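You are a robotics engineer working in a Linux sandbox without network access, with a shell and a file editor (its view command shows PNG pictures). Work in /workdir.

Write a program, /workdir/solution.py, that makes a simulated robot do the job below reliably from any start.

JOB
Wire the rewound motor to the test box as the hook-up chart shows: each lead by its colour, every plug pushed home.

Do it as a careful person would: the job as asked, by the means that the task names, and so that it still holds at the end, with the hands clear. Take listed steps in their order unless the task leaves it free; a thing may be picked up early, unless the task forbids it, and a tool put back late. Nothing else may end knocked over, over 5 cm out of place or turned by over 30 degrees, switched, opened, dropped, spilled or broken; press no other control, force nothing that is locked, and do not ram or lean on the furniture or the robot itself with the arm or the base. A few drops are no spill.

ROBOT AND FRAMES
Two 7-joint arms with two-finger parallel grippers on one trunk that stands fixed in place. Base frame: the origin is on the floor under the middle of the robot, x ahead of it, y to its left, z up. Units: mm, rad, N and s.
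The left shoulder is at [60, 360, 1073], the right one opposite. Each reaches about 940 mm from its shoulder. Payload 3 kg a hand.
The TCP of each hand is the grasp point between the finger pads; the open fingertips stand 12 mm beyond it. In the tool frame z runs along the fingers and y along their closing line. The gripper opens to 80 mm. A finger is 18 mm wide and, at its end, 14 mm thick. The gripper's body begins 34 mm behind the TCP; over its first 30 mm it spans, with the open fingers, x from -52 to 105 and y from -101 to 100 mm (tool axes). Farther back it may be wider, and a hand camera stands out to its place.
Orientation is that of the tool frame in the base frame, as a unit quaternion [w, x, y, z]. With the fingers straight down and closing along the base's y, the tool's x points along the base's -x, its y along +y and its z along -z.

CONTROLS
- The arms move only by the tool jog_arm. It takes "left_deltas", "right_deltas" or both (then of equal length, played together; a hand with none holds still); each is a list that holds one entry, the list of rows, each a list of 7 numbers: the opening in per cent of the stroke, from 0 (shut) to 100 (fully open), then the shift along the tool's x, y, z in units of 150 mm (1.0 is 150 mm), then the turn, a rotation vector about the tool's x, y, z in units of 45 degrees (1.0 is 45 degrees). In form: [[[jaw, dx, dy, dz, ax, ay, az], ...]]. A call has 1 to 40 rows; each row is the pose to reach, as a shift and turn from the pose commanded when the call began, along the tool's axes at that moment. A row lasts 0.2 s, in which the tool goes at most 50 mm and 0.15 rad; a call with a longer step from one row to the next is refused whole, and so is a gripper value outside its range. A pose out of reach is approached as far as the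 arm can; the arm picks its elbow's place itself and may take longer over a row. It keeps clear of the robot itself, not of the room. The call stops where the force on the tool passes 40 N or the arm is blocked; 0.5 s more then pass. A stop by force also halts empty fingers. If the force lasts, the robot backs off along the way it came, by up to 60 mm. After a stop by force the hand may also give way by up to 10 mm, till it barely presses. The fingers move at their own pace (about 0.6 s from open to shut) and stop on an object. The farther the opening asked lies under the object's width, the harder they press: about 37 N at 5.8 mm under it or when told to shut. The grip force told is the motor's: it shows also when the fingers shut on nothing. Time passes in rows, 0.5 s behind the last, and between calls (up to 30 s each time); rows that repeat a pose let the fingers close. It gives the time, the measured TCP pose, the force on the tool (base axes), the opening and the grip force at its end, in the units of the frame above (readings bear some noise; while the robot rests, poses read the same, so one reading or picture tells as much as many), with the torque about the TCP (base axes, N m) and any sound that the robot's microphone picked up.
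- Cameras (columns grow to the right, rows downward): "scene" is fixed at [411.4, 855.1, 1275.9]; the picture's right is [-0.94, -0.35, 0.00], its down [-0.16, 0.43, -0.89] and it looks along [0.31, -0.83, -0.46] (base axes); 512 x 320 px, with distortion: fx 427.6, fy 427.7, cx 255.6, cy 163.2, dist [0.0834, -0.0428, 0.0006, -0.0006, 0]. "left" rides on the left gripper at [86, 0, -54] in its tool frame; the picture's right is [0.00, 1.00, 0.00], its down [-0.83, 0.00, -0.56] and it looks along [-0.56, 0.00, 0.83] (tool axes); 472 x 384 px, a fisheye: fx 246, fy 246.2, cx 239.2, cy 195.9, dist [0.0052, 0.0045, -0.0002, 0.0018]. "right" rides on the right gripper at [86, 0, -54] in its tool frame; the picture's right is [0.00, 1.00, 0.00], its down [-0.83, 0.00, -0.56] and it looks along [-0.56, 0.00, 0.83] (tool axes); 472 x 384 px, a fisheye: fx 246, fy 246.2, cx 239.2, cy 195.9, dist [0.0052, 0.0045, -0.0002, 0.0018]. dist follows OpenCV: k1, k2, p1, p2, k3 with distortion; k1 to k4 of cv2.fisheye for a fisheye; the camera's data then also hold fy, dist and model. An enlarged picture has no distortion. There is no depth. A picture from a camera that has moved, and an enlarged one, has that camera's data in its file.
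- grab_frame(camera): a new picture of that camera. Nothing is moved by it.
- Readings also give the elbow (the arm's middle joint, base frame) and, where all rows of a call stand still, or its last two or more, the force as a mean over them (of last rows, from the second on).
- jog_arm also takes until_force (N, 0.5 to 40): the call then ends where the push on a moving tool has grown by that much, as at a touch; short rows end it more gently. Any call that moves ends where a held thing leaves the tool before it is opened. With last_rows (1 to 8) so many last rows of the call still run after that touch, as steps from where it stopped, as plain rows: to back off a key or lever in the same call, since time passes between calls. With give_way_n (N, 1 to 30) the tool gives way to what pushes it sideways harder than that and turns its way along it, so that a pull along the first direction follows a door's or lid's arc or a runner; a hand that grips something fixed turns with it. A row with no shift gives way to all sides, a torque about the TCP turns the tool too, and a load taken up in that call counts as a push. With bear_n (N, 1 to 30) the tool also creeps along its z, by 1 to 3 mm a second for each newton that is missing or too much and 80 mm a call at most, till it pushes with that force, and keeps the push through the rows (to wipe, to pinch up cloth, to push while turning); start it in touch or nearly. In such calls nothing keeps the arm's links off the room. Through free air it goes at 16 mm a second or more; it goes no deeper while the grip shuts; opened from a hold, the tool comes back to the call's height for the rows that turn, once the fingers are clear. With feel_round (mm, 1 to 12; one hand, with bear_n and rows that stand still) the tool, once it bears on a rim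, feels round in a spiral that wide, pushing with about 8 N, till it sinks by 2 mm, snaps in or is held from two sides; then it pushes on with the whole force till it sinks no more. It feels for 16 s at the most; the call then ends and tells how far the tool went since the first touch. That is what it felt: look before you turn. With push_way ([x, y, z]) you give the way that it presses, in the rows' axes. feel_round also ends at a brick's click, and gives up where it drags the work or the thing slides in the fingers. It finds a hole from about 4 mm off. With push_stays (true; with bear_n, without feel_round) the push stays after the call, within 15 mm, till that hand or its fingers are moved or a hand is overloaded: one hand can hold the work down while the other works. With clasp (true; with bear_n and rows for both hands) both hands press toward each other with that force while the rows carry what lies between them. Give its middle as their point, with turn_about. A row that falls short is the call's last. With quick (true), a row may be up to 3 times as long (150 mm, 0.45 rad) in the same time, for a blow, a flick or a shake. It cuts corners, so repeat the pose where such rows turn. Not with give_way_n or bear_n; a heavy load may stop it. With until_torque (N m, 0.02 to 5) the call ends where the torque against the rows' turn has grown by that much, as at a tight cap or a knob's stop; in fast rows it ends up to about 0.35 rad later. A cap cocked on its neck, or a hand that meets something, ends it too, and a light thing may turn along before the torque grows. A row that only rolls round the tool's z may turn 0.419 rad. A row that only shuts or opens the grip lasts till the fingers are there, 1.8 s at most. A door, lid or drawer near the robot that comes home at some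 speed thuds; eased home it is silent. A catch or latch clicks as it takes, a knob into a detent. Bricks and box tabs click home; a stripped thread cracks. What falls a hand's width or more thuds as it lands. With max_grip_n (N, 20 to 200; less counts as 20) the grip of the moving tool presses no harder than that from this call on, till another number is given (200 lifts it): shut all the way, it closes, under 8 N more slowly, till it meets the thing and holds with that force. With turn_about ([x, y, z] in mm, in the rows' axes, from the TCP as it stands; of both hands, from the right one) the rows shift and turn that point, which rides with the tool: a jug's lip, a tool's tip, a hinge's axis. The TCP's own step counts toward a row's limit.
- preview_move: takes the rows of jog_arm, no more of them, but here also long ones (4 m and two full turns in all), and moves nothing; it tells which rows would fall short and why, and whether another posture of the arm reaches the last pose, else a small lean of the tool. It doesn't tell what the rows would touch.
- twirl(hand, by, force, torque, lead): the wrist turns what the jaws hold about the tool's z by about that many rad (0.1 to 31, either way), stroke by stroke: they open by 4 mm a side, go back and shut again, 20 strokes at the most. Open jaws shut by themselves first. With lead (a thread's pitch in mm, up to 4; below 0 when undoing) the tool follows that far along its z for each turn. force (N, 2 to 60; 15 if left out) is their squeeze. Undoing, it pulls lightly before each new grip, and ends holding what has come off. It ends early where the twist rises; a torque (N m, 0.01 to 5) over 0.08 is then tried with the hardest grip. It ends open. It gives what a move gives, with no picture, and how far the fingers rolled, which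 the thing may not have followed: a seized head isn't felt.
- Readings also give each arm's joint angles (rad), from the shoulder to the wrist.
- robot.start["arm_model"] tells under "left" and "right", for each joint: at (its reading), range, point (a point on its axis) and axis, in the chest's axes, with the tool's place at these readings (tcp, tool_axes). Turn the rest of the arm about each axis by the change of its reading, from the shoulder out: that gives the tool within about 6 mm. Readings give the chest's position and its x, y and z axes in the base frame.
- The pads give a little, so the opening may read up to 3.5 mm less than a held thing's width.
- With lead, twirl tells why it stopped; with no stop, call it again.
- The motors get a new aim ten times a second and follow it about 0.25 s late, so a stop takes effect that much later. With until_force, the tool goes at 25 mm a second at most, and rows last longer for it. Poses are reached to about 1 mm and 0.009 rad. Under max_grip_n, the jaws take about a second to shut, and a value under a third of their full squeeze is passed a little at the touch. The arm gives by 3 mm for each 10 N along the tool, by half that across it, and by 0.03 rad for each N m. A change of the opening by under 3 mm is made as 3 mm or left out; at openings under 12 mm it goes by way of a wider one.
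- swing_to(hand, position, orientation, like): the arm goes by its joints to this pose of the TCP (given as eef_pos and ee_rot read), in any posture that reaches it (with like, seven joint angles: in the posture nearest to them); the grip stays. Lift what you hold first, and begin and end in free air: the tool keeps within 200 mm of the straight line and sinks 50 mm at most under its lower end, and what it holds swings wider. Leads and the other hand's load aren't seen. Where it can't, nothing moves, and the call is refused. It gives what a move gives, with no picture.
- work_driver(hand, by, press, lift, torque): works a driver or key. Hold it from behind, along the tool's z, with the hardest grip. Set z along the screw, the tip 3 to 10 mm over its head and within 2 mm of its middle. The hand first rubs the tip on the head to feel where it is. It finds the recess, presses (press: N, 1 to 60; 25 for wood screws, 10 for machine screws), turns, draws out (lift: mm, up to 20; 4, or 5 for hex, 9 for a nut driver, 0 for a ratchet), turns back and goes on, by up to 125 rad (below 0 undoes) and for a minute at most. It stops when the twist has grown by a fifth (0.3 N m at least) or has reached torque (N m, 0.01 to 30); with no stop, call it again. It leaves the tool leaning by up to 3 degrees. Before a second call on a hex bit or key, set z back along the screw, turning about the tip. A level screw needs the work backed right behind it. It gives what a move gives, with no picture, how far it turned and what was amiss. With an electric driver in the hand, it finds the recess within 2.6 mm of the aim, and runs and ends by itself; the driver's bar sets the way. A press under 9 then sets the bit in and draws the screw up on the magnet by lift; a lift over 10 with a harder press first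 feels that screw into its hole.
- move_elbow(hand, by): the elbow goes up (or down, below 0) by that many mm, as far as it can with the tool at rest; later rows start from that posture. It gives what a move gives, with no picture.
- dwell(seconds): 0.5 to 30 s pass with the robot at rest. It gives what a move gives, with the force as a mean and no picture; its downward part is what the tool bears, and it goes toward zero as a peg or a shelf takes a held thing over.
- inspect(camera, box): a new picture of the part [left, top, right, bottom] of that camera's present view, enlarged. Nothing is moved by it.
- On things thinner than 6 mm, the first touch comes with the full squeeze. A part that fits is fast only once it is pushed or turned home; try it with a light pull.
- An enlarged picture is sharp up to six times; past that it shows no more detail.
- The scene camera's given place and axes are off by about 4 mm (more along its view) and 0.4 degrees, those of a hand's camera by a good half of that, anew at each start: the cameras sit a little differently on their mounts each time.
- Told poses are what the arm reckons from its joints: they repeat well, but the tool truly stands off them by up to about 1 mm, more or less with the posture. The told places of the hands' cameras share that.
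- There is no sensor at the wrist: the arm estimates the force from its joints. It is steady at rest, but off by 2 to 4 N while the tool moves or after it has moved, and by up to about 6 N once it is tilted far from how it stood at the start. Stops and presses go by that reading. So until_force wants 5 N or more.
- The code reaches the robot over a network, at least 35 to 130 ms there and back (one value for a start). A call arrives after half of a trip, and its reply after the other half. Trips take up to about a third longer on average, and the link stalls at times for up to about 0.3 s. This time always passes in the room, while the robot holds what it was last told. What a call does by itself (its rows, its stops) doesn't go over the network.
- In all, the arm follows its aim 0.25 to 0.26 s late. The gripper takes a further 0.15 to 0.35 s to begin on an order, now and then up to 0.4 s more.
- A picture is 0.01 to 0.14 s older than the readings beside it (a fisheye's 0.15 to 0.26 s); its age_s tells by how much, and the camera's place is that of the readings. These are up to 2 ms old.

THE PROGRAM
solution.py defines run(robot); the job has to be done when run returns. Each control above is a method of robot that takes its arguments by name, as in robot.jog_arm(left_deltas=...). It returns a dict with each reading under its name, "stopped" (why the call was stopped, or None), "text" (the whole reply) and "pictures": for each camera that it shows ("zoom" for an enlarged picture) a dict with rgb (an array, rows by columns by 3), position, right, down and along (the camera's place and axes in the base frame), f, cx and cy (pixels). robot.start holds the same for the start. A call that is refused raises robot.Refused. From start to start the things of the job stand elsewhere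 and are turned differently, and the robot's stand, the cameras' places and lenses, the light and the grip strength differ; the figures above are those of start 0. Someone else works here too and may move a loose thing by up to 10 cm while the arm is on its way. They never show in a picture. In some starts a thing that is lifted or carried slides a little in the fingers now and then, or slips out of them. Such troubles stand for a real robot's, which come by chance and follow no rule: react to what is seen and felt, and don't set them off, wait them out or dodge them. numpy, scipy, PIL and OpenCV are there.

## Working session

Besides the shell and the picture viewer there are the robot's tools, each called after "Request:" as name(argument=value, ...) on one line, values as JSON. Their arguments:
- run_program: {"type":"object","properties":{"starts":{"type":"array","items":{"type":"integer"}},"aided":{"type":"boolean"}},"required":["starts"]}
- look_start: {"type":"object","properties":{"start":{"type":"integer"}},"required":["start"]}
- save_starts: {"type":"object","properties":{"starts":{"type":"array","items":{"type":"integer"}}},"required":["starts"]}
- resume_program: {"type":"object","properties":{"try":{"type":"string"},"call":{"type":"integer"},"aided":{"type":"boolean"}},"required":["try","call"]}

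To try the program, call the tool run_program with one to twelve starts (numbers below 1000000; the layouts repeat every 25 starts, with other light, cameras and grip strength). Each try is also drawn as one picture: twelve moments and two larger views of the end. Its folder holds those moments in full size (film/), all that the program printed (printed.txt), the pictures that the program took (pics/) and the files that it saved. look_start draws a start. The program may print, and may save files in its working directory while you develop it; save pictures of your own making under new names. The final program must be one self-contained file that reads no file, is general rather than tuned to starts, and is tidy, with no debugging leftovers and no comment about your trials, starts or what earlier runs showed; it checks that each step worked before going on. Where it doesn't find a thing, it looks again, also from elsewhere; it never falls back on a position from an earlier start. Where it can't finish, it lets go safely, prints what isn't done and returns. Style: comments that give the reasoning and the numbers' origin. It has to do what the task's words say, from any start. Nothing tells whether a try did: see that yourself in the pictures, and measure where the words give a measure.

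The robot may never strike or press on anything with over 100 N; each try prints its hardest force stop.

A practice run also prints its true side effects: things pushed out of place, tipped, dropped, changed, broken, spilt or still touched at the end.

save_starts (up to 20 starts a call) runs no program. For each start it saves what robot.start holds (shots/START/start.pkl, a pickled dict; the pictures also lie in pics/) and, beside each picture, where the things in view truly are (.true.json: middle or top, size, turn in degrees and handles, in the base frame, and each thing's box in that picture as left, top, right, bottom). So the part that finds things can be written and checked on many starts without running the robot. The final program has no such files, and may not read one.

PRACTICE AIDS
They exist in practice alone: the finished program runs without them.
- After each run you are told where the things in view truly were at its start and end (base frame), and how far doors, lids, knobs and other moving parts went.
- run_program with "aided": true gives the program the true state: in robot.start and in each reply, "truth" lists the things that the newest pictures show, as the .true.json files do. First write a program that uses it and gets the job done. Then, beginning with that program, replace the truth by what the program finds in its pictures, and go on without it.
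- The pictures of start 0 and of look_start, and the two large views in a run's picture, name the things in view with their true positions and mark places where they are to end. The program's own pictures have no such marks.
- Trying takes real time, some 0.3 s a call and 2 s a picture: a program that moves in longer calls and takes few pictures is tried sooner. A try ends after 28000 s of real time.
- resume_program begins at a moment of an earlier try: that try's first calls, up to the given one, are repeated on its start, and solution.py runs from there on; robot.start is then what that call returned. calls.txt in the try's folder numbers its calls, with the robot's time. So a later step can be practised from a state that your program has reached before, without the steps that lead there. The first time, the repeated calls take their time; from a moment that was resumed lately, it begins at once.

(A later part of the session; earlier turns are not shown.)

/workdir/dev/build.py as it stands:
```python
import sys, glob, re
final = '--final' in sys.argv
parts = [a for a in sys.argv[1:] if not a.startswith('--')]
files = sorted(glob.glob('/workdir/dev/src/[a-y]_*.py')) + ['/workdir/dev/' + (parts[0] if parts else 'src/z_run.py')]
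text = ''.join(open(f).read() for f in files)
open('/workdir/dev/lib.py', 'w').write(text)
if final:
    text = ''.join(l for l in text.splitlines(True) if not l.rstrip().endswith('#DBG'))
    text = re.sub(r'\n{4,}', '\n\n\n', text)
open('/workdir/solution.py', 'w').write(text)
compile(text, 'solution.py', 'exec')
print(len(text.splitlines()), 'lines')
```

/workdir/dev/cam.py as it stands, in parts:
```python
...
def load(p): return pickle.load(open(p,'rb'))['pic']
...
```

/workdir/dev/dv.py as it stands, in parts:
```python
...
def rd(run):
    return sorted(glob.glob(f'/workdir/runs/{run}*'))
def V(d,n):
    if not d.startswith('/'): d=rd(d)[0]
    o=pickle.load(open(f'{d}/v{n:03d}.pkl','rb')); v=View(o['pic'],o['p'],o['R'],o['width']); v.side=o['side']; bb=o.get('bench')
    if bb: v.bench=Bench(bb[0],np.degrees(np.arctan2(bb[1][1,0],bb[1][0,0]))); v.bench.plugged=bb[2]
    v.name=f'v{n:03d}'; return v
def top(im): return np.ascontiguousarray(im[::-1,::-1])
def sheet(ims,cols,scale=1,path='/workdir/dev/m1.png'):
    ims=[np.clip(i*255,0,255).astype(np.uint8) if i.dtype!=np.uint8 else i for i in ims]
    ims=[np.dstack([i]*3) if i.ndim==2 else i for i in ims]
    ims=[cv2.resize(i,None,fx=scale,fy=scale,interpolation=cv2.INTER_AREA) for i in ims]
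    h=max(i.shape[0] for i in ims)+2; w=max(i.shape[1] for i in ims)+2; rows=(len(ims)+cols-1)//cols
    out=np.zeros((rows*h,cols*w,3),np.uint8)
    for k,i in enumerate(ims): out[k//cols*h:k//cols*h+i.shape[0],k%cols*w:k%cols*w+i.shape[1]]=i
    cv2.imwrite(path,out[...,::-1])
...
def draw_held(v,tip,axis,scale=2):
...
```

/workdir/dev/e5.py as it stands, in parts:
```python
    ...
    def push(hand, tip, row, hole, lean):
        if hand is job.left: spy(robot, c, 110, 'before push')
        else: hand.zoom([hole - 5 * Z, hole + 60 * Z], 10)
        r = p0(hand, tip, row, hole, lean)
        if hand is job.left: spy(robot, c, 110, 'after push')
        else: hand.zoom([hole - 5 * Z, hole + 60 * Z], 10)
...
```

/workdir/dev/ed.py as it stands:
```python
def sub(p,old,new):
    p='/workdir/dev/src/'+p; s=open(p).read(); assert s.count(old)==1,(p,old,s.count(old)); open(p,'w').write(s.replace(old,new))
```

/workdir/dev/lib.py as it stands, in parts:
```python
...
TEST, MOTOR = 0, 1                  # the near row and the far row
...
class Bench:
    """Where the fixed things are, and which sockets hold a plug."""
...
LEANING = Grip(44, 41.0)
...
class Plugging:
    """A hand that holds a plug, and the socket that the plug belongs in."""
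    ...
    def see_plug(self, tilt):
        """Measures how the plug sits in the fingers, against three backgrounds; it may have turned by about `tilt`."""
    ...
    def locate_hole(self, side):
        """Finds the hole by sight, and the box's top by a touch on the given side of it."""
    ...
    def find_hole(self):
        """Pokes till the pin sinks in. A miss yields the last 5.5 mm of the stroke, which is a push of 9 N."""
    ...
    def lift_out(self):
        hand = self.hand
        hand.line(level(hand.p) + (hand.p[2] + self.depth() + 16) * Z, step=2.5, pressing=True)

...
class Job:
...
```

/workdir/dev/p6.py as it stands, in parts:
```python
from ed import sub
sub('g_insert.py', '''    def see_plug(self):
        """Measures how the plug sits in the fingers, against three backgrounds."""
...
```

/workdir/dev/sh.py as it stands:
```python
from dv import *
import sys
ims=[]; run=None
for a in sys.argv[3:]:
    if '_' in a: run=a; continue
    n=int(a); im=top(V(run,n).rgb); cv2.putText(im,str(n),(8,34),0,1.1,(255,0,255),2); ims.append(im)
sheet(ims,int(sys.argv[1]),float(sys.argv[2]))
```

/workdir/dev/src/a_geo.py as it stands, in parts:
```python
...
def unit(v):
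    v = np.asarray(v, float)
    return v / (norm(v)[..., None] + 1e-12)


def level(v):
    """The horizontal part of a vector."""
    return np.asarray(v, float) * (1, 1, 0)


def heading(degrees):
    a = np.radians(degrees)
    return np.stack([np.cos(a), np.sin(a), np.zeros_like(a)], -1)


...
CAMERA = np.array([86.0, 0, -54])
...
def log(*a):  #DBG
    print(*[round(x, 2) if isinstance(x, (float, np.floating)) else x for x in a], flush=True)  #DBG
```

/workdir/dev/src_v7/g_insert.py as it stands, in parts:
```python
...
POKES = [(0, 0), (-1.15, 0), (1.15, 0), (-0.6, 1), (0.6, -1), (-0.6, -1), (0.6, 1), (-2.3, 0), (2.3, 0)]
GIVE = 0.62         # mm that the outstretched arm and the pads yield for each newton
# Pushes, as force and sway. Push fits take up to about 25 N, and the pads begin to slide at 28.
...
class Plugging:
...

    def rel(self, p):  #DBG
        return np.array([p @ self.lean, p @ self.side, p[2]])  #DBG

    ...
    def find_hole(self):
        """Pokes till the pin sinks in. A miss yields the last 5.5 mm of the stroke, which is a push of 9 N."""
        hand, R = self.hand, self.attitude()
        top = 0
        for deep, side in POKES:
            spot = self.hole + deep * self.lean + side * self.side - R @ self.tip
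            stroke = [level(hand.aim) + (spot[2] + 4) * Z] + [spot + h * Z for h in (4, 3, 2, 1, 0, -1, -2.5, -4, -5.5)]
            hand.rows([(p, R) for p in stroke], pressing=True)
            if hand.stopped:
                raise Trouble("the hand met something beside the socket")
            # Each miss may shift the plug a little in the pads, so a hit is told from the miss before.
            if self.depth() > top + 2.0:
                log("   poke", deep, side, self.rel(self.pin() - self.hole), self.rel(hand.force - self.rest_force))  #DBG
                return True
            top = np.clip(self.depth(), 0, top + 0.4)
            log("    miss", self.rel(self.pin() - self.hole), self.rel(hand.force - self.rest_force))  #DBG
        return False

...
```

```bash
cd /workdir/dev && W=260 ./lg2.sh 048_start154 | head -60
```

```text
frames 13 1.53 | chart [0 2 4 1 3 5] [0 1 2 3 4 5] [1 5 3 2 0 4] 0.86 0.68 0.28 [np.float64(0.99), np.float64(0.97)] | The chart asks for red from test socket 1 to motor socket 2; yellow from test socket 3 to motor socket 4; green from test socket 5 to motor s
[9] black 1 False | s [<[703 -243 724] yaw 99 s 0.87>, <[747 -236 724] yaw 97 s 0.80>] | pick right <black [703 -243 724] yaw 99 s 0.87> <grip 44 skew 0 open 26> | rest <black [769 -207 724] yaw -120 s 1.00> way -100 low 14.0 | IN right clear 0.6 misses 0 pres
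[18] black 0 False | s [<[775 -192 724] yaw -136 s 0.79>] | ready right (<black [775 -192 724] yaw -136 s 0.79>, <grip -90 skew 0 open 26>) | 
[20] yellow 1 False | s [<[720 249 724] yaw -73 s 0.88>, <[759 260 724] yaw -68 s 0.82>] | pick left <yellow [720 249 724] yaw -73 s 0.88> <grip 44 skew 0 open 26> | rest <yellow [754 198 724] yaw 124 s 1.00> way 104 low 14.0 | IN left clear 0.63 misses 0 pres
[29] yellow 0 False | s [<[745 227 724] yaw 109 s 0.87>] | ready left (<yellow [745 227 724] yaw 109 s 0.87>, <grip -90 skew 15 open 31>) | 
[31] yellow 0 True | s [<[745 226 724] yaw 109 s 0.87>] | pick left <yellow [745 226 724] yaw 109 s 0.87> <grip -90 skew 15 open 31> | IN left clear 0.68 misses 0 press 26 err [-0.47 0.2 -16.66] leap 4.43 reach 38.8 | 
[40] black 0 True | s [<[774 -192 724] yaw -136 s 0.78>] | pick right <black [774 -192 724] yaw -136 s 0.78> <grip -90 skew 0 open 26> | IN right clear 0.69 misses 0 press 20 err [-0.85 0.06 -15.98] leap 7.06 reach 38.7 | 
[49] red 1 False | s [<[622 268 724] yaw -156 s 0.95>, <[645 241 724] yaw -159 s 0.94>] | pick left <red [645 241 724] yaw -159 s 0.94> <grip 44 skew 0 open 26> | rest <red [746 212 724] yaw 132 s 1.00> way 112 low 14.0 | IN left clear 0.19,0.22,0.67 misses 0 
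[60] red 0 False | s [<[776 213 724] yaw 129 s 0.91>] | ready left (<red [776 213 724] yaw 129 s 0.91>, <grip -90 skew 15 open 31>) | 
[62] white 1 False | s [<[780 -285 724] yaw 95 s 0.95>, <[825 -281 724] yaw 94 s 0.92>] | pick right <white [780 -285 724] yaw 95 s 0.95> <grip 44 skew 0 open 26> | rest <white [746 -218 724] yaw -132 s 1.00> way -112 low 14.0 | 
    [81] ! With the white lead, the plug did not go into its socket; looking again. (misses 27, clear ['0.54', '0.54', '0.51']) 
[81] white 1 False | s [<[717 -234 724] yaw 137 s 0.94>, <[769 -283 733] yaw 90 s 0.79>] | pick right <white [717 -234 724] yaw 137 s 0.94> <grip 44 skew -15 open 31> | rest <white [803 -230 724] yaw -112 s 1.00> way -92 low 14.0 | 
    [100] ! With the white lead, the plug did not go into its socket; looking again. (misses 27, clear ['0.62', '0.55', '0.52']) 
[100] white 1 False | s [<[707 -210 724] yaw 158 s 0.97>, <[825 -244 724] yaw -45 s 0.79>, <[816 -242 739] yaw -42 s 0.75>] | pick right <white [707 -210 724] yaw 158 s 0.97> <grip 44 skew -30 open 38> | rest <white [746 -218 724] yaw -132 s 1.00> way -112 low
[109] white 0 False | s [<[794 -245 724] yaw -48 s 0.87>] | ready right (<white [794 -245 724] yaw -48 s 0.87>, <grip -90 skew 30 open 38>) | 
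[111] green 1 False | s [<[813 225 724] yaw -84 s 0.96>, <[856 231 724] yaw -82 s 0.93>] | pick left <green [813 225 724] yaw -84 s 0.96> <grip 44 skew 0 open 26> | rest <green [803 246 724] yaw 112 s 1.00> way 92 low 14.0 | IN left clear 0.59 misses 0 press 2
[120] green 0 False | s [<[808 232 724] yaw 108 s 0.91>] | move to <green [697 262 724] yaw 124 s 1.00> | pick left <green [808 232 724] yaw 108 s 0.91> <grip 90 skew 0 open 26> | 
[124] green 0 False | s [<[696 259 724] yaw 122 s 0.95>] | ready left (<green [696 259 724] yaw 122 s 0.95>, <grip -90 skew 0 open 26>) | 
[126] blue 1 False | s [<[609 -189 724] yaw 70 s 0.92>, <[651 -205 724] yaw 68 s 0.91>] | pick right <blue [609 -189 724] yaw 70 s 0.92> <grip 44 skew 0 open 26> | rest <blue [793 -252 724] yaw -116 s 1.00> way -96 low 14.0 | IN right clear 0.64 misses 1 press
[135] blue 0 False | s [<[796 -303 724] yaw -110 s 0.90>] | ready right (<blue [796 -303 724] yaw -110 s 0.90>, <grip -90 skew -30 open 38>) | 
[137] blue 0 True | s [<[796 -301 724] yaw -109 s 0.91>] | pick right <blue [796 -301 724] yaw -109 s 0.91> <grip -90 skew -30 open 38> | IN right clear 0.72 misses 0 press 26 err [-0.5 -0.63 -15.64] leap 4.01 reach 36.3 | 
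[146] green 0 True | s [<[695 259 724] yaw 122 s 0.96>] | pick left <green [695 259 724] yaw 122 s 0.96> <grip -90 skew 0 open 26> | IN left clear 0.65 misses 0 press 22 err [-1.62 0.08 -16.15] leap 4.77 reach 39.2 | 
[155] white 0 True | s [<[794 -244 724] yaw -45 s 0.88>] | pick right <white [794 -244 724] yaw -45 s 0.88> <grip -90 skew 15 open 31> | IN right clear 0.67 misses 0 press 26 err [-1.39 0.24 -18.34] leap None reach 48.6 | 
    [165] ! With the white lead, the plug did not snap home; looking again. 
[165] white 0 True | s [] | s [] | s [] | s [] | s [] | 
    [175] ! lay again white 
    [175] ! With the white lead, the plug would not come out again; looking again. 
[175] white 0 True | s [] | s [] | s [] | s [] | s [] | 
    [185] ! lay again white 
    [185] ! With the white lead, the plug would not come out again; looking again. 
[185] white 0 True | s [] | s [] | s [] | s [] | s [] | 
    [195] ! lay again white 
    [195] ! With the white lead, the plug would not come out again; looking again. 
[195] white 0 True | s [] | s [] | s [] | s [] | s [] | 
    [205] ! lay again white 
    [205] ! With the white lead, the plug would not come out again; looking again. 
[205] white 0 True | s [] | s [] | s [] | s [] | s [] | 
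    [215] ! lay again white 
    [215] ! With the white lead, the plug would not come out again; looking again. 
[215] white 0 True | s [] | s [] | s [] | s [] | s [] | 
    [225] ! lay again white 
    [225] ! With the white lead, the plug would not come out again; looking again. 
[225] red 0 True | s [<[777 213 724] yaw 133 s 0.93>] | pick left <red [777 213 724] yaw 133 s 0.93> <grip -90 skew 0 open 26> | IN left clear 0.7 misses 0 press 22 err [-0.91 0.07 -16.12] leap 6.12 reach 40.9 | 
    [236] ! check [0.08 0.1 0.03 0.08 -0.04 0.06 -0.25 -0.34 -0.06 -0.23 -0.14 -0.17] [-0.05 -0.12 -0.25 0.15 -0.12 0.11 -0.29 -0.44 -0.03 -0.32 -0.12 -0.21] [0, 0] 
[236] white 0 True | s [] | s [] | s [] | s [] | s [] | 
    [246] ! lay again white 
    [246] ! With the white lead, the plug would not come out again; looking again. 
[246] white 0 True | s [] | s [] | s [] | s [] | s [] | 
    [256] ! lay again white 
    [256] ! With the white lead, the plug would not come out again; looking again. 
[256] white 0 True | s [] | s [] | s [] | s [] | s [] | 
    [266] ! lay again white 
    [266] ! With the white lead, the plug would not come out again; looking again. 
[266] white 0 True | s [] | s [] | s [] | s [] | s [] | 
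    [276] ! lay again white 
    [276] ! With the white lead, the plug would not come out again; looking again. 
[276] white 0 True | s [] | s [] | s [] | s [] | s [] | 
    [286] ! lay again white 
    [286] ! With the white lead, the plug would not come out again; looking again. 
[286] white 0 True | s [] | s [] | s [] | s [] | s [] | 
```

```bash
cd /workdir/dev && sed -n 524,585p /workdir/runs/048_start154/printed.txt | cut -c1-200; python3 sh.py 5 0.45 048_start154 155 156 157 158 159 160 161 162 163 164 165 166 167 168 169
```

```text
===== white 0 True
   picture 156 right t 1430.9
   picture 157 right t 1432.5
search white [ 794.87 -244.99  724.2 ] [<white [ 794.7 -244.2  724.2] yaw -45 dip -0 s 0.88>]
   pick right <white [ 794.7 -244.2  724.2] yaw -45 dip -0 s 0.88> <grip -90 skew 15 open 31>
   picture 158 right t 1439.4
   close <white [ 793.6 -245.4  724.2] yaw -42 dip -0 s 0.82>
   picture 159 right t 1441.8
   close <white [ 789.1 -253.3  724.2] yaw -30 dip -0 s 0.57>
   picture 160 right t 1443.3
   close <white [ 784.7 -256.7  724.2] yaw -52 dip -0 s 0.64>
   gripped 11.3 z 0.3 [ 0.69  1.27 -0.79  1.27  0.96  0.98  0.38]
   prior [-38.63   0.     7.8 ] [-1.  0.  0.]
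   picture 161 right t 1462.2
   picture 162 right t 1463.8
   picture 163 right t 1465.6
   held [8.96 2.49 4.29 0.46 0.06 0.  ] q 2.62 tip [-47.59  -2.52   3.22]
   picture 164 right t 1468.8
   socket [ 2.78 -5.49  3.25] clear 0.67
   stopped right [ 687.2 -104.4  806.8] stopped in row 12 (right hand): the force on the tool changed by as much as was asked; the commanded pose now lies on the row's line, as far along as the tool g
   picture 165 right t 1472.9
   held [ 0.37 -0.08  0.02 -0.07 -0.02  0.  ] q 3.39 tip [-47.96  -2.43   3.24]
   hole touch [-0.97 -0.13 -2.58] tip moved [-0.03  0.09 -0.37] tilt [-0.  0. -1.] reach 48.6
   poke 0 0 [ 0.02  0.01 -3.83] [2.  0.9 5.3]
   steepen 0
   press 14 0 [ -0.35   0.01 -10.11] [ 2.4  1.7 12.4] 11.3
   press 18 0 [ -0.08  -0.03 -10.8 ] [ 1.4  1.3 16.1] 11.3
   press 20 1 [ -1.06  -0.23 -11.88] [ 1.4  0.9 19.6] 11.3
   press 22 2 [ -1.26  -0.19 -13.27] [ 1.3  0.9 19.7] 11.3
   press 24 3 [ -1.76  -0.06 -14.43] [-0.8  0.9 22.5] 11.3
   press 26 4 [ -2.13   0.14 -15.74] [-1.1  2.2 21.9] 11.3
   press 26 5 [ -1.39   0.24 -18.34] [-1.6  1.9 22.3] 11.3
   DATA right 0 sized [ -2.36   0.11 -20.91] touch [ -1.39   0.24 -18.34] leap None
   stopped right [ 689.5 -100.5  800.9] stopped in row 17 (right hand): the force on the tool changed by as much as was asked; the commanded pose now lies on the row's line, as far along as the tool g
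   press 16 2 [ -1.96   2.47 -13.02] [ 2.   0.5 19.3] 6.5
   press 20 4 [ -1.76   2.76 -13.32] [ 1.1  0.7 20.6] 6.7
   press 24 4 [ -2.12   2.58 -13.71] [ 1.7  0.2 21.9] 6.7
   press 27 3 [ -2.53   2.78 -14.09] [ 2.1  1.4 27.5] 6.7
   press 30 3 [ -2.28   2.78 -14.17] [ 2.7  2.8 30.1] 6.7
With the white lead, the plug did not snap home; looking again.
===== white 0 True
   picture 166 right t 1558.5
   picture 167 right t 1560.1
search white [ 794.73 -244.21  724.2 ] []
   picture 168 right t 1564.6
   picture 169 right t 1566.2
search white [ 754.14 -263.05  718.2 ] []
   picture 170 right t 1571.1
   picture 171 right t 1572.7
search white [724.14  -3.05 718.2 ] []
   picture 172 left t 1584.8
   picture 173 left t 1586.2
search white [874.14  26.95 718.2 ] []
   picture 174 left t 1594.1
   picture 175 left t 1595.5
search white [754.14 256.95 718.2 ] []
   lay again white
   stopped right [794.7 -65.4 807.3] stopped in row 10 (right hand): the force on the tool changed by as much as was asked; the commanded pose now lies on the row's line, as far along as the tool got 
With the white lead, the plug would not come out again; looking again.
===== white 0 True
   picture 176 right t 1624.1
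   picture 177 right t 1625.8
```

View /workdir/dev/m1.png

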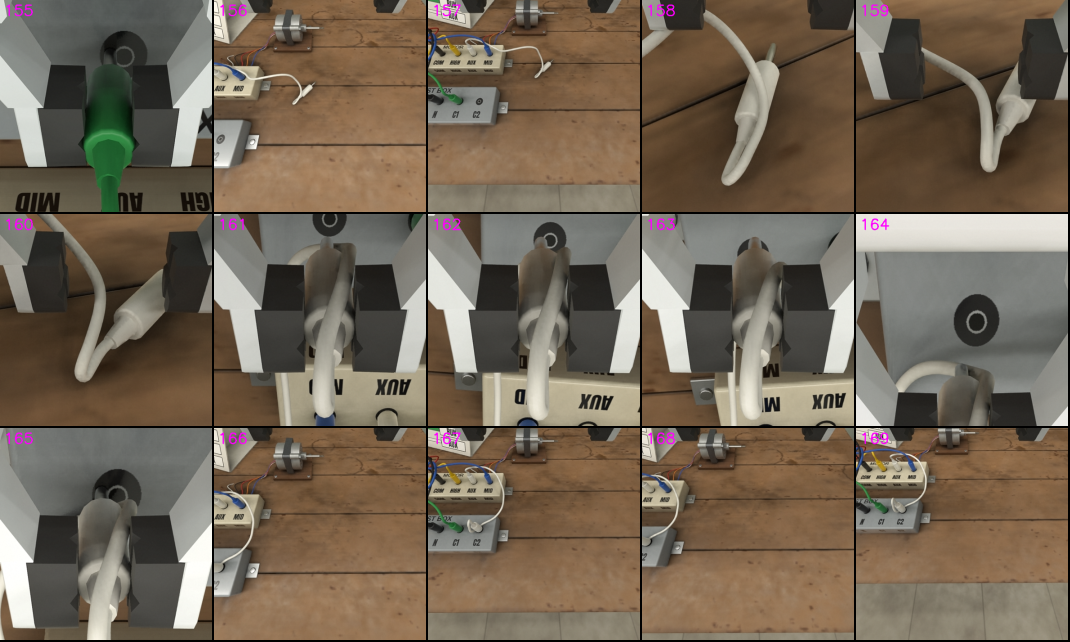

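```bash
cd /workdir/dev && sed -n 198,370p /workdir/runs/048_start154/printed.txt | grep -v "picture\|stopped\|search\|rest \|trailed" | sed 's/  */ /g' | cut -c1-150
```

```text
===== white 1 False
 pick right <white [ 780.6 -285.7 724.2] yaw 95 dip -0 s 0.95> <grip 44 skew 0 open 26>
 close <white [ 779.2 -285.8 724.2] yaw 96 dip -0 s 0.98>
 close <white [ 778.2 -285.9 724.2] yaw 96 dip -0 s 0.98>
 gripped 11.3 z 0.04 [-0.11 1.19 0.05 1.13 0.82 1.17 0.91]
 prior [21.23 0. 36.68] [0.69 0. 0.72]
 held [ 0.35 -1.93 5.71 0.46 -0.03 -0. ] q 4.69 tip [25.8 -1.94 32.77]
 socket [ 1.69 -0.54 3.45] clear 0.54
 held [-0.17 -0.11 -0.28 -0.09 -0.15 0. ] q 3.71 tip [25.44 -2.14 32.88]
 hole touch [-0.56 0.01 -0.28] tip moved [-0.33 0.21 0.16] tilt [ 0.03 0. -1. ] reach 44.6
 miss [-1.64 0.13 -0.2 ] [ 0.47 -0.8 9. ]
 miss [-3.36 -0.1 -1.39] [-4.4 -0.49 4.9 ]
 miss [ 0.02 0.66 -0.01] [-1.04 0.67 9.1 ]
 miss [-1.89 0.88 -0.21] [ 0.39 -1.93 8.4 ]
 miss [-0.3 -0.93 -0.61] [ 0.2 -1.87 8.3 ]
 miss [-1.3 -1. -0.41] [ 0.11 -2.15 6.6 ]
 miss [-0.42 0.92 -0.71] [-1.04 -2.71 8.7 ]
 miss [-3.38 -0.28 -0.81] [-0.56 -2.56 7.5 ]
 miss [ 0.89 -0.17 -0.71] [-0.14 -1.64 8.1 ]
 held [ 0.29 -0.11 1.18 1.73 -0.38 0. ] q 4.01 tip [27.26 -2.44 31.47]
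 socket [ 1.61 -0.5 3.68] clear 0.54
 held [-0.58 -0.28 0.17 -0.03 0.34 0. ] q 3.24 tip [26.94 -2.5 30.96]
 hole touch [-2.07 0.07 -0.99] tip moved [0.12 0.06 0.59] tilt [ 0.03 -0.01 -1. ] reach 43.7
 miss [-0.42 -0.51 -0.17] [3.84 1.01 7.3 ]
 miss [-2.31 0.15 -0.37] [3.62 1.92 8.1 ]
 miss [ 0.35 -0.13 -0.27] [2.85 0.6 8.8 ]
 miss [-1.57 1.37 -0.07] [4.22 1.51 8.7 ]
 miss [-0.01 -1.17 -0.47] [5.48 0.55 7.7 ]
 miss [-1.69 -1.13 -0.67] [3.36 1.17 7.2 ]
 miss [-0.15 0.88 -0.67] [2.06 0.77 9.8 ]
 miss [-3.45 -0.41 -0.87] [3.02 1.71 8.9 ]
 miss [ 1.36 0.36 -0.77] [3.27 0.88 8.5 ]
 held [-0.11 0.35 0.23 -0.68 -0.08 0. ] q 4.04 tip [26.72 -2.21 31.03]
 socket [ 1.71 -0.41 3.53] clear 0.51
 held [ 0.2 0.02 0.11 0.02 -0.03 0. ] q 2.93 tip [26.94 -2.21 31.09]
 hole touch [-2.1 0.06 -1.85] tip moved [ 0.13 -0.01 -0.19] tilt [ 0.04 0. -1. ] reach 42.8
 miss [-0.99 -0.48 -0.17] [ 1.16 -0.61 9.5 ]
 miss [-1.27 -0.37 -0.28] [ 1.46 -2.51 8.4 ]
 miss [ 0.65 -0.34 -0.38] [ 0.47 -0.8 8.5 ]
 miss [-1.35 0.93 -0.68] [ 0.74 -1.84 10.2 ]
 miss [-0.33 -1.33 -0.88] [0.32 0.31 6.5 ]
 miss [-1.06 -1.6 -0.88] [2.15 0.11 7.4 ]
 miss [ 0.71 1.07 -1.18] [ 0.02 -1.17 8.8 ]
 miss [-2.91 -0.54 -0.78] [ 0.09 -0.03 7.9 ]
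 miss [ 2.04 -0.29 -1.18] [2.54 1.24 8.7 ]
With the white lead, the plug did not go into its socket; looking again.
===== white 1 False
 pick right <white [ 717.7 -234.1 724.2] yaw 137 dip -0 s 0.94> <grip 44 skew -15 open 31>
 close <white [ 717.2 -234.6 724.2] yaw 137 dip -0 s 0.98>
 close <white [ 716.7 -235.1 724.2] yaw 137 dip -0 s 0.98>
 gripped 10.9 z 2.14 [-0.03 1.18 0.06 1.1 0.61 1.38 0.72]
 prior [20.3 -0. 38.69] [0.69 0. 0.72]
 held [ 3.27 -1.81 5.01 0.1 1.93 0. ] q 4.61 tip [26.2 -0.58 37.49]
 socket [ 1.31 -0.49 3.66] clear 0.62
 held [ 0.39 -0.07 0.07 0.08 -1.02 0. ] q 3.53 tip [26.58 -1.28 37.69]
 hole touch [-0.86 -0.03 -0.46] tip moved [ 0.12 0.71 -0.38] tilt [ 0.04 0.02 -1. ] reach 48.9
 miss [-0.47 0.8 -0.29] [-0.59 -2.33 6.1 ]
 miss [-1.67 0.69 -0.39] [-0.83 -0.56 6.2 ]
 miss [ 0.13 0.58 -0.59] [ 0.82 -0.07 4.4 ]
 miss [-1.33 1.65 -0.82] [-1.02 -0.81 6.4 ]
 miss [-0.03 -0.15 -1.23] [-2.3 0.69 3.3 ]
 miss [-1.35 -0.25 -1.52] [-2.75 -0.32 3.6 ]
 miss [-0.43 1.56 -1.93] [ 0.25 -0.19 4.8 ]
 miss [-2.84 0.38 -2.43] [-2.33 0.59 4.5 ]
 miss [ 2. 0.52 -2.63] [-0.42 -0.91 1.8 ]
 held [-0.48 -0.25 2.59 4.07 -1.26 0. ] q 4.12 tip [29.89 -2.24 33.69]
 socket [ 1.84 -0.59 3.34] clear 0.55
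 held [-0.31 0.19 0.16 -0.09 -0.42 0. ] q 3.81 tip [29.73 -2.31 33.4 ]
 hole touch [-2.1 0.04 -2.01] tip moved [0.1 0.07 0.32] tilt [ 0.03 0.01 -1. ] reach 45.9
 miss [-0.76 -0.12 -0.11] [0.39 0.82 7.7 ]
 miss [-1.5 -0.25 -0.92] [0.91 2.33 6.9 ]
 miss [ 0.26 -0.15 -1.42] [-1.33 0.14 4.2 ]
 miss [-1.17 0.67 -1.93] [-0.92 0.1 4.9 ]
 miss [ 0.47 -0.91 -2.24] [ 0.78 -1.43 3.8 ]
 miss [-1.22 -1. -2.53] [-0.7 -0.82 4.8 ]
 miss [ 0.53 0.72 -2.83] [-0.5 0.7 3.8]
 miss [-2.21 -0.09 -2.94] [-0.46 1.11 4.4 ]
 miss [ 2.22 -0.45 -3.04] [0.64 0.31 2.9 ]
 held [-1.01 -0.34 -3.2 -1.85 0.81 0. ] q 3.44 tip [26.05 -2.22 35.97]
 socket [ 1.71 -0.36 3.69] clear 0.52
 held [-0.66 0.57 -1.84 0.06 0. -0. ] q 2.03 tip [24.32 -1.69 36.82]
 hole touch [-2.1 0.05 -5.62] tip moved [-1.83 -0.53 0.59] tilt [ 0.04 -0. -1. ] reach 41.4
 miss [-1.24 0.03 -0.75] [-4.08 0.14 7.8 ]
 miss [-2.2 -0.04 -1.67] [-0.1 -0.28 6.6 ]
 miss [ 1.06 -0.38 -1.48] [ 1.38 -4.28 7.2 ]
 miss [-0.51 0.9 -1.68] [ 0.78 -1.43 7.9 ]
 miss [ 0.6 -0.74 -2.2 ] [-1.45 -2.36 6.8 ]
 miss [-0.2 -0.89 -2.1 ] [-0.62 -2.43 7. ]
 miss [ 0.71 0.81 -2.5 ] [ 0.26 -1.99 9.1 ]
 miss [-2.46 -0.46 -2.38] [ 1.17 -0.3 5.3 ]
 miss [ 2.19 0.2 -2.4 ] [-1.21 -0.75 8.3 ]
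With the white lead, the plug did not go into its socket; looking again.
===== white 1 False
 pick right <white [ 707. -210. 724.2] yaw 158 dip -0 s 0.97> <grip 44 skew -30 open 38>
 close <white [ 706.2 -212. 724.2] yaw 158 dip -0 s 0.96>
 close <white [ 706.4 -211.4 724.2] yaw 158 dip -0 s 0.95>
 gripped 11.1 z 0.34 [0.01 1.22 0.05 1.04 0.58 1.44 0.71]
 prior [21.9 -0. 37.79] [0.69 0. 0.72]
 held [ 3.5 -1.88 5.22 0.12 2.3 0. ] q 4.85 tip [28.13 -0.44 36.61]
 socket [ 1.63 -0.48 3.74] clear 0.62
 held [-0.25 0.21 0.07 0.06 -0.23 -0. ] q 3.86 tip [28.02 -0.38 36.36]
 hole touch [-0.12 -0. -0.07] tip moved [ 0.09 -0.06 0.25] tilt [ 0.04 0. -1. ] reach 49.4
 poke 0 0 [-0.57 -0.08 -5.07] [-0.24 1.14 3.5 ]
 steepen 9.22
 press 14 0 [ 0.11 -0.47 -11.32] [-1.57 -2.1 10.4 ] 10.9
 heard: snap
 press 18 0 [ 0.44 0.12 -15.51] [-3.06 -2.44 11.6 ] 10.9
 press 20 1 [ 0.4 0.14 -15.62] [-0.33 -1.26 18.8 ] 10.9
 DATA right 1 sized [ 0.28 0.14 -15.68] touch [ 0.4 0.14 -15.62] leap 6.18
```

```bash
cd /workdir/dev && cat t29.py; python3 t29.py 2>&1 | tail -40
```

```text
import glob,re,sys,numpy as np
from collections import Counter
num=lambda s:[float(x) for x in re.findall(r'-?\d+\.?\d*',s)]
A=[]
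for f in sorted(glob.glob('../runs/0[345]*/printed.txt')):
    att=0; helds=[]; col=None
    for l in open(f):
        s=l.strip()
        if s.startswith('====='): col,row=s.split()[1],int(s.split()[2]); att=0
        if s.startswith('trailed'): row=1; att=0
        if s.startswith('held'): helds.append(num(s))
        if s.startswith('hole touch') and col:
            att+=1; cur=dict(f=f[8:20],col=col,row=row,att=att,touch=num(s)[:3],miss=0,hit=None,held=helds[-2],reach=num(s)[-1]); A.append(cur)
        if s.startswith('miss') and col: cur['miss']+=1
        if s.startswith('poke') and col: cur['hit']=tuple(num(s)[:2]); cur['at']=num(s)[2:4]
for name,sel in (('old',lambda a:a['f']<'039'),('new',lambda a:a['f']>='045')):
  for row in (0,1):
    B=[a for a in A if sel(a) and a['row']==row and a['att']==1]
    print(name,row,len(B),Counter(a['hit'] for a in B).most_common())
    at=np.array([a['at'] for a in B if a['hit']]); print('   at',at.mean(0).round(2),at.std(0).round(2))
for a in A:
    if a['att']>1 or not a['hit']: print(a['f'],a['col'],a['row'],'att',a['att'],'touch',a['touch'][0],a['touch'][2],'hit',a['hit'],'tow',a['held'][2],'tilt',a['held'][3],'reach',a['reach'])
old 0 86 [((0.0, 0.0), 83), (None, 2), ((2.3, 0.0), 1)]
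   at [-0.3  -0.06] [0.44 0.31]
old 1 95 [((0.0, 0.0), 77), ((1.15, 0.0), 9), ((-1.15, 0.0), 6), (None, 2), ((2.3, 0.0), 1)]
   at [-0.36  0.02] [0.66 0.28]
new 0 60 [((0.0, 0.0), 54), ((1.15, 0.0), 5), (None, 1)]
   at [-0.2   0.01] [0.37 0.25]
new 1 69 [((0.0, 0.0), 57), ((-1.15, 0.0), 7), (None, 4), ((1.15, 0.0), 1)]
   at [-0.42  0.03] [0.57 0.24]
032_start31/ black 1 att 1 touch -10.42 -3.28 hit None tow -1.86 tilt 0.43 reach 41.1
032_start31/ black 1 att 2 touch -15.96 -4.83 hit None tow -2.2 tilt 0.02 reach 38.5
032_start31/ black 1 att 3 touch -24.01 -6.94 hit None tow -5.34 tilt -0.62 reach 35.1
032_start32/ white 1 att 2 touch -3.66 -1.79 hit None tow -1.11 tilt 0.0 reach 42.0
032_start32/ white 1 att 3 touch -2.74 -1.44 hit (-1.15, 0.0) tow 5.34 tilt 0.04 reach 41.7
032_start36/ yellow 0 att 1 touch -1.25 -3.45 hit None tow -4.48 tilt -1.96 reach 37.7
032_start36/ yellow 0 att 2 touch -0.58 -2.26 hit (0.0, 0.0) tow -0.31 tilt -9.11 reach 39.7
038_start56/ yellow 0 att 1 touch -1.19 -3.28 hit None tow 1.14 tilt -3.54 reach 36.6
038_start56/ yellow 0 att 2 touch -0.44 -1.67 hit (0.0, 0.0) tow 0.77 tilt -8.32 reach 37.5
038_start59/ green 1 att 1 touch 3.78 0.76 hit None tow -2.47 tilt 8.04 reach 43.0
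038_start59/ green 1 att 2 touch -1.25 -0.26 hit None tow -0.43 tilt -0.29 reach 41.3
038_start59/ green 1 att 3 touch 13.13 2.36 hit (0.0, 0.0) tow -2.06 tilt 0.02 reach 40.7
042_start59/ blue 1 att 1 touch -0.64 -0.33 hit None tow 3.03 tilt 0.26 reach 41.9
042_start59/ blue 1 att 2 touch -1.79 -0.88 hit None tow -2.17 tilt 0.07 reach 41.7
042_start59/ blue 1 att 3 touch -1.07 -0.51 hit None tow -1.51 tilt 0.02 reach 41.0
045_start60/ yellow 1 att 1 touch -0.45 -0.24 hit None tow 1.0 tilt 1.13 reach 45.0
045_start60/ yellow 1 att 2 touch 2.1 0.71 hit None tow 0.61 tilt 8.42 reach 44.8
045_start84/ yellow 1 att 1 touch -1.05 -0.54 hit None tow 2.79 tilt 1.62 reach 42.8
045_start84/ yellow 1 att 2 touch -2.1 -1.78 hit None tow 1.17 tilt 0.15 reach 41.9
045_start84/ yellow 1 att 3 touch -2.1 -2.46 hit None tow -0.71 tilt 0.58 reach 40.8
048_start154 white 1 att 1 touch -0.56 -0.28 hit None tow 5.71 tilt 0.46 reach 44.6
048_start154 white 1 att 2 touch -2.07 -0.99 hit None tow 1.18 tilt 1.73 reach 43.7
048_start154 white 1 att 3 touch -2.1 -1.85 hit None tow 0.23 tilt -0.68 reach 42.8
048_start154 white 1 att 1 touch -0.86 -0.46 hit None tow 5.01 tilt 0.1 reach 48.9
048_start154 white 1 att 2 touch -2.1 -2.01 hit None tow 2.59 tilt 4.07 reach 45.9
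048_start154 white 1 att 3 touch -2.1 -5.62 hit None tow -3.2 tilt -1.85 reach 41.4
048_start60/ yellow 0 att 1 touch -2.99 -8.92 hit None tow 1.38 tilt -2.44 reach 38.5
048_start60/ yellow 0 att 2 touch -2.39 -8.96 hit (0.0, 0.0) tow -1.17 tilt -6.97 reach 39.0
```

```bash
cd /workdir/dev && cat dv.py sh.py; sed -n 198,370p /workdir/runs/048_start154/printed.txt | grep "picture\|held\|socket\|=====" | awk '{printf "%s %s | ", $1,$2}'; ls t2*.py t3*.py 2>/dev/null
```

```text
from lib import *
import glob
def rd(run):
    return sorted(glob.glob(f'/workdir/runs/{run}*'))
def V(d,n):
    if not d.startswith('/'): d=rd(d)[0]
    o=pickle.load(open(f'{d}/v{n:03d}.pkl','rb')); v=View(o['pic'],o['p'],o['R'],o['width']); v.side=o['side']; bb=o.get('bench')
    if bb: v.bench=Bench(bb[0],np.degrees(np.arctan2(bb[1][1,0],bb[1][0,0]))); v.bench.plugged=bb[2]
    v.name=f'v{n:03d}'; return v
def top(im): return np.ascontiguousarray(im[::-1,::-1])
def sheet(ims,cols,scale=1,path='/workdir/dev/m1.png'):
    ims=[np.clip(i*255,0,255).astype(np.uint8) if i.dtype!=np.uint8 else i for i in ims]
    ims=[np.dstack([i]*3) if i.ndim==2 else i for i in ims]
    ims=[cv2.resize(i,None,fx=scale,fy=scale,interpolation=cv2.INTER_AREA) for i in ims]
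    h=max(i.shape[0] for i in ims)+2; w=max(i.shape[1] for i in ims)+2; rows=(len(ims)+cols-1)//cols
    out=np.zeros((rows*h,cols*w,3),np.uint8)
    for k,i in enumerate(ims): out[k//cols*h:k//cols*h+i.shape[0],k%cols*w:k%cols*w+i.shape[1]]=i
    cv2.imwrite(path,out[...,::-1])
import json
def truth(layout):
    seen={}
    for f in glob.glob(f'/workdir/shots/{layout}/pics/*.true.json'):
        for t in json.load(open(f))['things']:
            if t['name'].endswith('plug'): seen[tuple(t['centre'])]=t['name'].split()[0]
    return [(c,np.array(p)) for p,c in seen.items()]
def draw_held(v,tip,axis,scale=2):
    eye=(v.eye-v.p)@v.R; toward=unit((eye-tip)-axis*((eye-tip)@axis)); w=np.cross(axis,toward)
    im=cv2.resize(v.rgb,None,fx=scale,fy=scale,interpolation=cv2.INTER_CUBIC)
    im=(255*(im/255.)**0.7).astype(np.uint8)
    for part,c in zip(outline((tip-eye)@axis,(eye-tip)@toward),((255,0,0),(0,255,0))):
        P=tip-part[:,:1]*axis+part[:,1:2]*w+part[:,2:3]*toward
        for u in (v.project(v.p+P@v.R.T)+0.5)*scale-0.5: cv2.circle(im,(int(round(u[0])),int(round(u[1]))),1,c,-1)
    return im
from dv import *
import sys
ims=[]; run=None
for a in sys.argv[3:]:
    if '_' in a: run=a; continue
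    n=int(a); im=top(V(run,n).rgb); cv2.putText(im,str(n),(8,34),0,1.1,(255,0,255),2); ims.append(im)
sheet(ims,int(sys.argv[1]),float(sys.argv[2]))
===== white | picture 63 | picture 64 | picture 65 | picture 66 | picture 67 | picture 68 | picture 69 | held [ | picture 70 | socket [ | picture 71 | held [-0.17 | picture 72 | picture 73 | picture 74 | held [ | picture 75 | socket [ | picture 76 | held [-0.58 | picture 77 | picture 78 | picture 79 | held [-0.11 | picture 80 | socket [ | picture 81 | held [ | With the | ===== white | picture 82 | picture 83 | picture 84 | picture 85 | picture 86 | picture 87 | picture 88 | held [ | picture 89 | socket [ | picture 90 | held [ | picture 91 | picture 92 | picture 93 | held [-0.48 | picture 94 | socket [ | picture 95 | held [-0.31 | picture 96 | picture 97 | picture 98 | held [-1.01 | picture 99 | socket [ | picture 100 | held [-0.66 | With the | ===== white | picture 101 | picture 102 | picture 103 | picture 104 | picture 105 | picture 106 | picture 107 | held [ | picture 108 | socket [ | picture 109 | held [-0.25 | t2.py
t20.py
t21.py
t22.py
t23.py
t24.py
t25.py
t26.py
t27.py
t28.py
t29.py
t3.py
```

```bash
cd /workdir/dev && cat > t30.py <<'E'
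from dv import *
import sys,re
run=sys.argv[1]; want=[int(a) for a in sys.argv[2:]]
num=lambda s:[float(x) for x in re.findall(r'-?\d+\.?\d*',s)]
ims=[];n=0;axis=None
for l in open(rd(run)[0]+'/printed.txt'):
    s=l.strip()
    if s.startswith('picture'): n=int(s.split()[1])
    if s.startswith('prior'): tip,axis=np.array(num(s)[:3]),unit(num(s)[3:])
    if s.startswith('held'):
        a=num(s); t=a[:6]
        eye=CAMERA; toward=unit((eye-tip)-axis*((eye-tip)@axis)); across=np.cross(axis,toward)
        axis=unit(axis+np.radians(t[3])*toward+np.radians(t[4])*across); tip=np.array(a[-3:])
        if n in want:
            im=top(draw_held(V(run,n),tip,axis,2)); cv2.putText(im,str(n),(8,44),0,1.6,(255,0,255),2); ims.append(im[:,200:-200])
sheet(ims,len(ims),0.6)
E
python3 t30.py 048_start154 71 81 90 109
```

```text
(no output)
```

View /workdir/dev/m1.png

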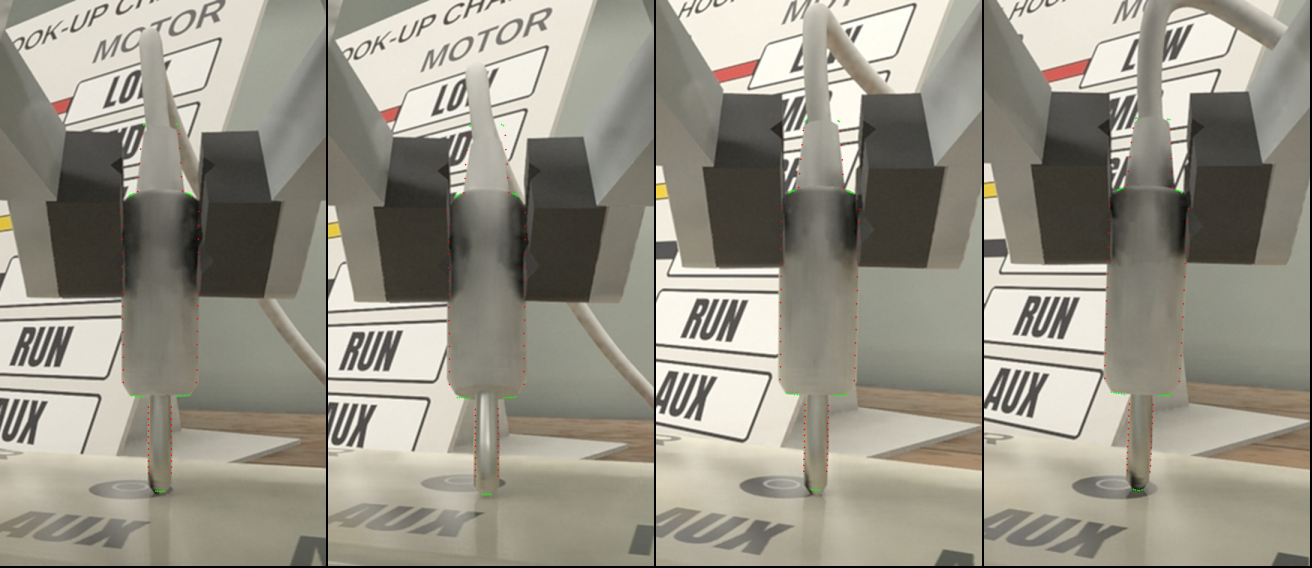

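```bash
cd /workdir/dev && ls -t e*.py | head -5; cat $(ls -t e*.py | grep -v ed.py | sed -n 2p) | head -40; grep -n "inspect\|grab" ../runs/048_start154/calls.txt | sed -n '67p;72p;86p;105p;156p;161p;166p' | cut -c1-120; head -3 ../runs/048_start154/calls.txt | cut -c1-200
```

```text
e16.py
e15.py
e14.py
e13.py
e11.py


def run(robot):
    job = Job(robot)
    left, right = job.hands
    left.line((600, 330, 1010), DOWN, step=45)
    right.line((660, -70, 1020), DOWN, step=45, hold=1, jaw=80)
    view = right.look()
    origin, yaw, fit = find_sockets(view, 760)
    job.bench = left.bench = right.bench = view.bench = b = Bench(origin, yaw)
    right.zoom(origin + SOCKETS @ b.R.T - 20 * X, 22)
    job.bench = left.bench = right.bench = view.bench = b = Bench(level(origin) + 758.7 * Z, yaw)
    job.park(right)
    left.line(b.origin + (60, 200, 260), hold=1, step=45, jaw=80)
    b.find_chart([view, left.look()])
    P = b.map[b.chart < 0]
    foot = np.array([P[:, 0].min(), P[:, 1].mean(), b.table])
    log("foot", foot - b.origin)
    job.scan(foot + 370 * X, tilts=(-45,))
    job.scan(b.origin + (70, 260, -BOX_HEIGHT))
320:320 571.4 s inspect
346:346 612.2 s inspect
425:425 758.3 s inspect
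527:527 943.2 s inspect
799:799 1431.0 s inspect
819:819 1462.3 s inspect
862:862 1558.6 s inspect
1 0.9 s jog_arm
2 2.5 s jog_arm
3 2.5 s grab_frame
```

```bash
cd /workdir/dev && sed -n '316,320p;421,425p' ../runs/048_start154/calls.txt | tr '\n' ';'; python3 - <<'E'
import pickle,numpy as np
o=pickle.load(open('/workdir/runs/048_start154/v067.pkl','rb')); print(o['bench'], o['p'], o['R'][:,2], np.degrees(np.arctan2(o['R'][1,2],o['R'][0,2])))
E
cat > e17.py <<'E'


def run(robot):
    job = Job(robot)
    hand = job.right
    b = job.bench = job.left.bench = hand.bench = Bench(np.array([694.14, -3.05, 758.2]), YAW)
    b.plugged[:] = PLUGGED
    hand.jaw = 0
    lean = heading(180 + 19)
    tip = np.array([21.23, 0, 36.68]) if hand.time < 700 else np.array([20.3, 0, 38.69])
    g = Plugging(hand, MOTOR, 4, lean, tip, LEANING.axis)
    g.see_plug(1.5)
    g.locate_hole(1)
    global POKES
    keep = POKES
    POKES = [(0, 4), (-1, 4), (1, 4), (0, 4), (-1, 4), (1, 4), (0, 4), (-1, 4), (1, 4)]
    g.find_hole()
    g.lift_out()
    g.see_plug(6)
    g.locate_hole(-1)
    POKES = keep
    log(g.find_hole())
E
```

```text
316 560.1 s swing_to;317 565.0 s jog_arm;318 568.4 s jog_arm;319 571.4 s jog_arm;320 571.4 s inspect;421 747.0 s swing_to;422 751.9 s jog_arm;423 755.3 s jog_arm;424 758.2 s jog_arm;425 758.3 s inspect;(array([694.13790897,  -3.04582343, 758.2       ]), array([[ 9.99999779e-01, -6.64732456e-04,  0.00000000e+00],
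       [ 6.64732456e-04,  9.99999779e-01,  0.00000000e+00],
       [ 0.00000000e+00,  0.00000000e+00,  1.00000000e+00]]), array([[False, False,  True,  True, False, False],
       [False,  True,  True,  True, False, False]])) [772.3 -66.6 812.7] [ 0.6292249   0.22214113 -0.74480155] 19.445034833855672
```

```bash
cd /workdir/dev && cp -r src src_v8 && python3 - <<'E'
from ed import sub
sub('g_insert.py', """            stroke = [level(hand.aim) + (spot[2] + 4) * Z] + [spot + h * Z for h in (4, 3, 2, 1, 0, -1, -2.5, -4, -5.5)]
""", """            stroke = [hand.aim - (spot[2] + 4 - hand.aim[2]) * self.inward(POKE_LEAN)]
            stroke += [spot + d * self.inward(POKE_LEAN) for d in (-4, -3, -2, -1, 0, 1, 2.5, 4, 5.5)]
""")
sub('g_insert.py', """    def rel(self, p):  #DBG
""", """    def inward(self, lean=0.2):
        \"\"\"The way to push. Pushed up, the arm yields outward too, by a fifth as much; the push leans against that.\"\"\"
        return lean * unit(level(self.hand.kin.shoulder - self.socket)) - Z

    def rel(self, p):  #DBG
""")
sub('g_insert.py', "GIVE = 0.62 ", "POKE_LEAN = 0.0\nGIVE = 0.62 ")
E
sed -i 's/YAW/0.038/; s/PLUGGED/[[0,0,1,1,0,0],[0,1,1,1,0,0]]/' e17.py && python3 build.py e17.py
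```

```text
1722 lines
```

Request:
resume_program(try="048_start154", call=319)

```text
start 154: the program ran to its end; ended at 647 s after 48 calls; force stops 0; side effects: test white lead a is still touched; test black lead is still touched; picture: runs/049_start154/film.png
truly, at the start (base frame, mm): red test lead middle [677.0, 349.0, 724.0]; red plug middle [608.0, 272.0, 726.0], turned 154.0 degrees; red plug middle [646.0, 247.0, 726.0], turned 147.0 degrees; blue test lead middle [595.0, -289.0, 722.0]; blue plug middle [611.0, -185.0, 726.0], turned -21.0 degrees; blue plug middle [652.0, -201.0, 726.0], turned 103.0 degrees; yellow test lead middle [703.0, 346.0, 724.0]; yellow plug middle [719.0, 244.0, 726.0], turned 17.0 degrees; yellow plug middle [759.0, 255.0, 726.0], turned 23.0 degrees; black test lead middle [740.0, -337.0, 723.0]; black plug middle [703.0, -238.0, 726.0], turned 179.0 degrees; black plug middle [746.0, -232.0, 726.0], turned 17.0 degrees; green test lead middle [822.0, 326.0, 722.0]; green plug middle [812.0, 221.0, 726.0], turned 12.0 degrees; green plug middle [855.0, 226.0, 726.0], turned -180.0 degrees; white test lead middle [812.0, -381.0, 723.0]
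truly, at the end (base frame, mm): red test lead middle [855.0, 103.0, 755.0]; red plug middle [772.0, 215.0, 726.0], turned 40.0 degrees; red plug middle [812.0, 60.0, 772.0], turned 167.0 degrees; blue test lead middle [595.0, -289.0, 722.0]; blue plug middle [611.0, -185.0, 726.0], turned -21.0 degrees; blue plug middle [652.0, -201.0, 726.0], turned 103.0 degrees; yellow test lead middle [764.0, 34.0, 793.0]; yellow plug middle [812.0, -20.0, 772.0], turned 171.0 degrees; yellow plug middle [697.0, 20.0, 772.0], turned -135.0 degrees; black test lead middle [779.0, -16.0, 838.0]; black plug middle [812.0, 20.0, 772.0], turned 16.0 degrees; black plug middle [697.0, -20.0, 772.0], turned -174.0 degrees; green test lead middle [822.0, 326.0, 722.0]; green plug middle [812.0, 221.0, 726.0], turned 13.0 degrees; green plug middle [855.0, 226.0, 726.0], turned -180.0 degrees; white test lead middle [836.0, -112.0, 758.0]
   picture 1 right t 571.4
   picture 2 right t 573.1
   picture 3 right t 575.2
   held [ 0.4  -1.95  5.89  0.64 -0.01  0.  ] q 4.62 tip [26.03 -1.94 32.59]
   picture 4 right t 578.4
   socket [ 1.76 -0.27  3.7 ] clear 0.56
   stopped right [805.2 -66.6 803. ] stopped in row 16 (right hand): the force on the tool changed by as much as was asked; the commanded pose now lies on the row's line, as far along as the tool got [-0.5  0.5  1.7]
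   picture 5 right t 583.2
   held [ 0.07  0.1  -0.53 -0.01 -0.27  0.  ] q 3.62 tip [25.7  -2.01 33.01]
   hole touch [-1.16  0.02 -0.58] tip moved [-0.54  0.08 -0.09] tilt [ 0.03  0.   -1.  ] reach 44.8
    miss [-0.27  4.54 -0.31] [ 0.87  1.92 10.  ]
    miss [-1.28  4.36 -0.51] [0.48 0.15 7.9 ]
    miss [ 0.4   4.31 -0.81] [-1.16  0.61  7.2 ]
    miss [ 0.08  4.32 -0.81] [-0.09  0.98  8.2 ]
    miss [-0.74  4.42 -0.82] [0.57 0.44 7.2 ]
    miss [ 0.87  4.19 -0.92] [-0.38  0.45  7.9 ]
    miss [ 0.36  4.25 -1.02] [-1.48  0.3   6.1 ]
    miss [-0.81  4.23 -1.22] [-1.76  0.71  5.6 ]
    miss [ 1.22  4.28 -1.22] [-3.28  0.92  5.9 ]
   picture 6 right t 610.2
   picture 7 right t 612.0
   picture 8 right t 614.7
   held [ 0.01 -0.2   0.94  3.41  0.12  0.  ] q 3.38 tip [27.86 -2.07 30.81]
   picture 9 right t 617.9
   socket [ 1.33 -0.25  3.29] clear 0.51
   stopped right [803.1 -57.1 801.7] stopped in row 14 (right hand): the force on the tool changed by as much as was asked; the commanded pose now lies on the row's line, as far along as the tool got [0.6 0.7 2.1]
   picture 10 right t 622.3
   held [ 0.02 -0.06  0.98 -0.01 -0.11  0.01] q 3.76 tip [28.54 -2.17 30.1 ]
   hole touch [-2.1   0.08 -1.23] tip moved [0.98 0.1  0.01] tilt [ 0.03  0.   -1.  ] reach 43.5
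    miss [ 0.04 -0.37 -0.08] [1.65 0.17 8.7 ]
    miss [-1.04 -0.42 -0.28] [2.27 2.6  7.6 ]
    miss [ 1.44 -0.65 -0.38] [ 3.04 -0.09  9.1 ]
    miss [-0.44  0.66 -0.38] [ 3.79 -0.04  8.  ]
    miss [ 0.74 -1.15 -0.68] [ 5.12 -0.18  9.2 ]
    miss [-0.21 -1.11 -0.68] [3.49 1.23 8.  ]
    miss [ 0.84  0.92 -0.68] [4.18 0.15 7.7 ]
    miss [-1.78 -0.15 -0.88] [ 3.63 -0.51  8.4 ]
    miss [ 2.25 -0.49 -0.78] [ 4.1  -0.67  9.3 ]
False
```

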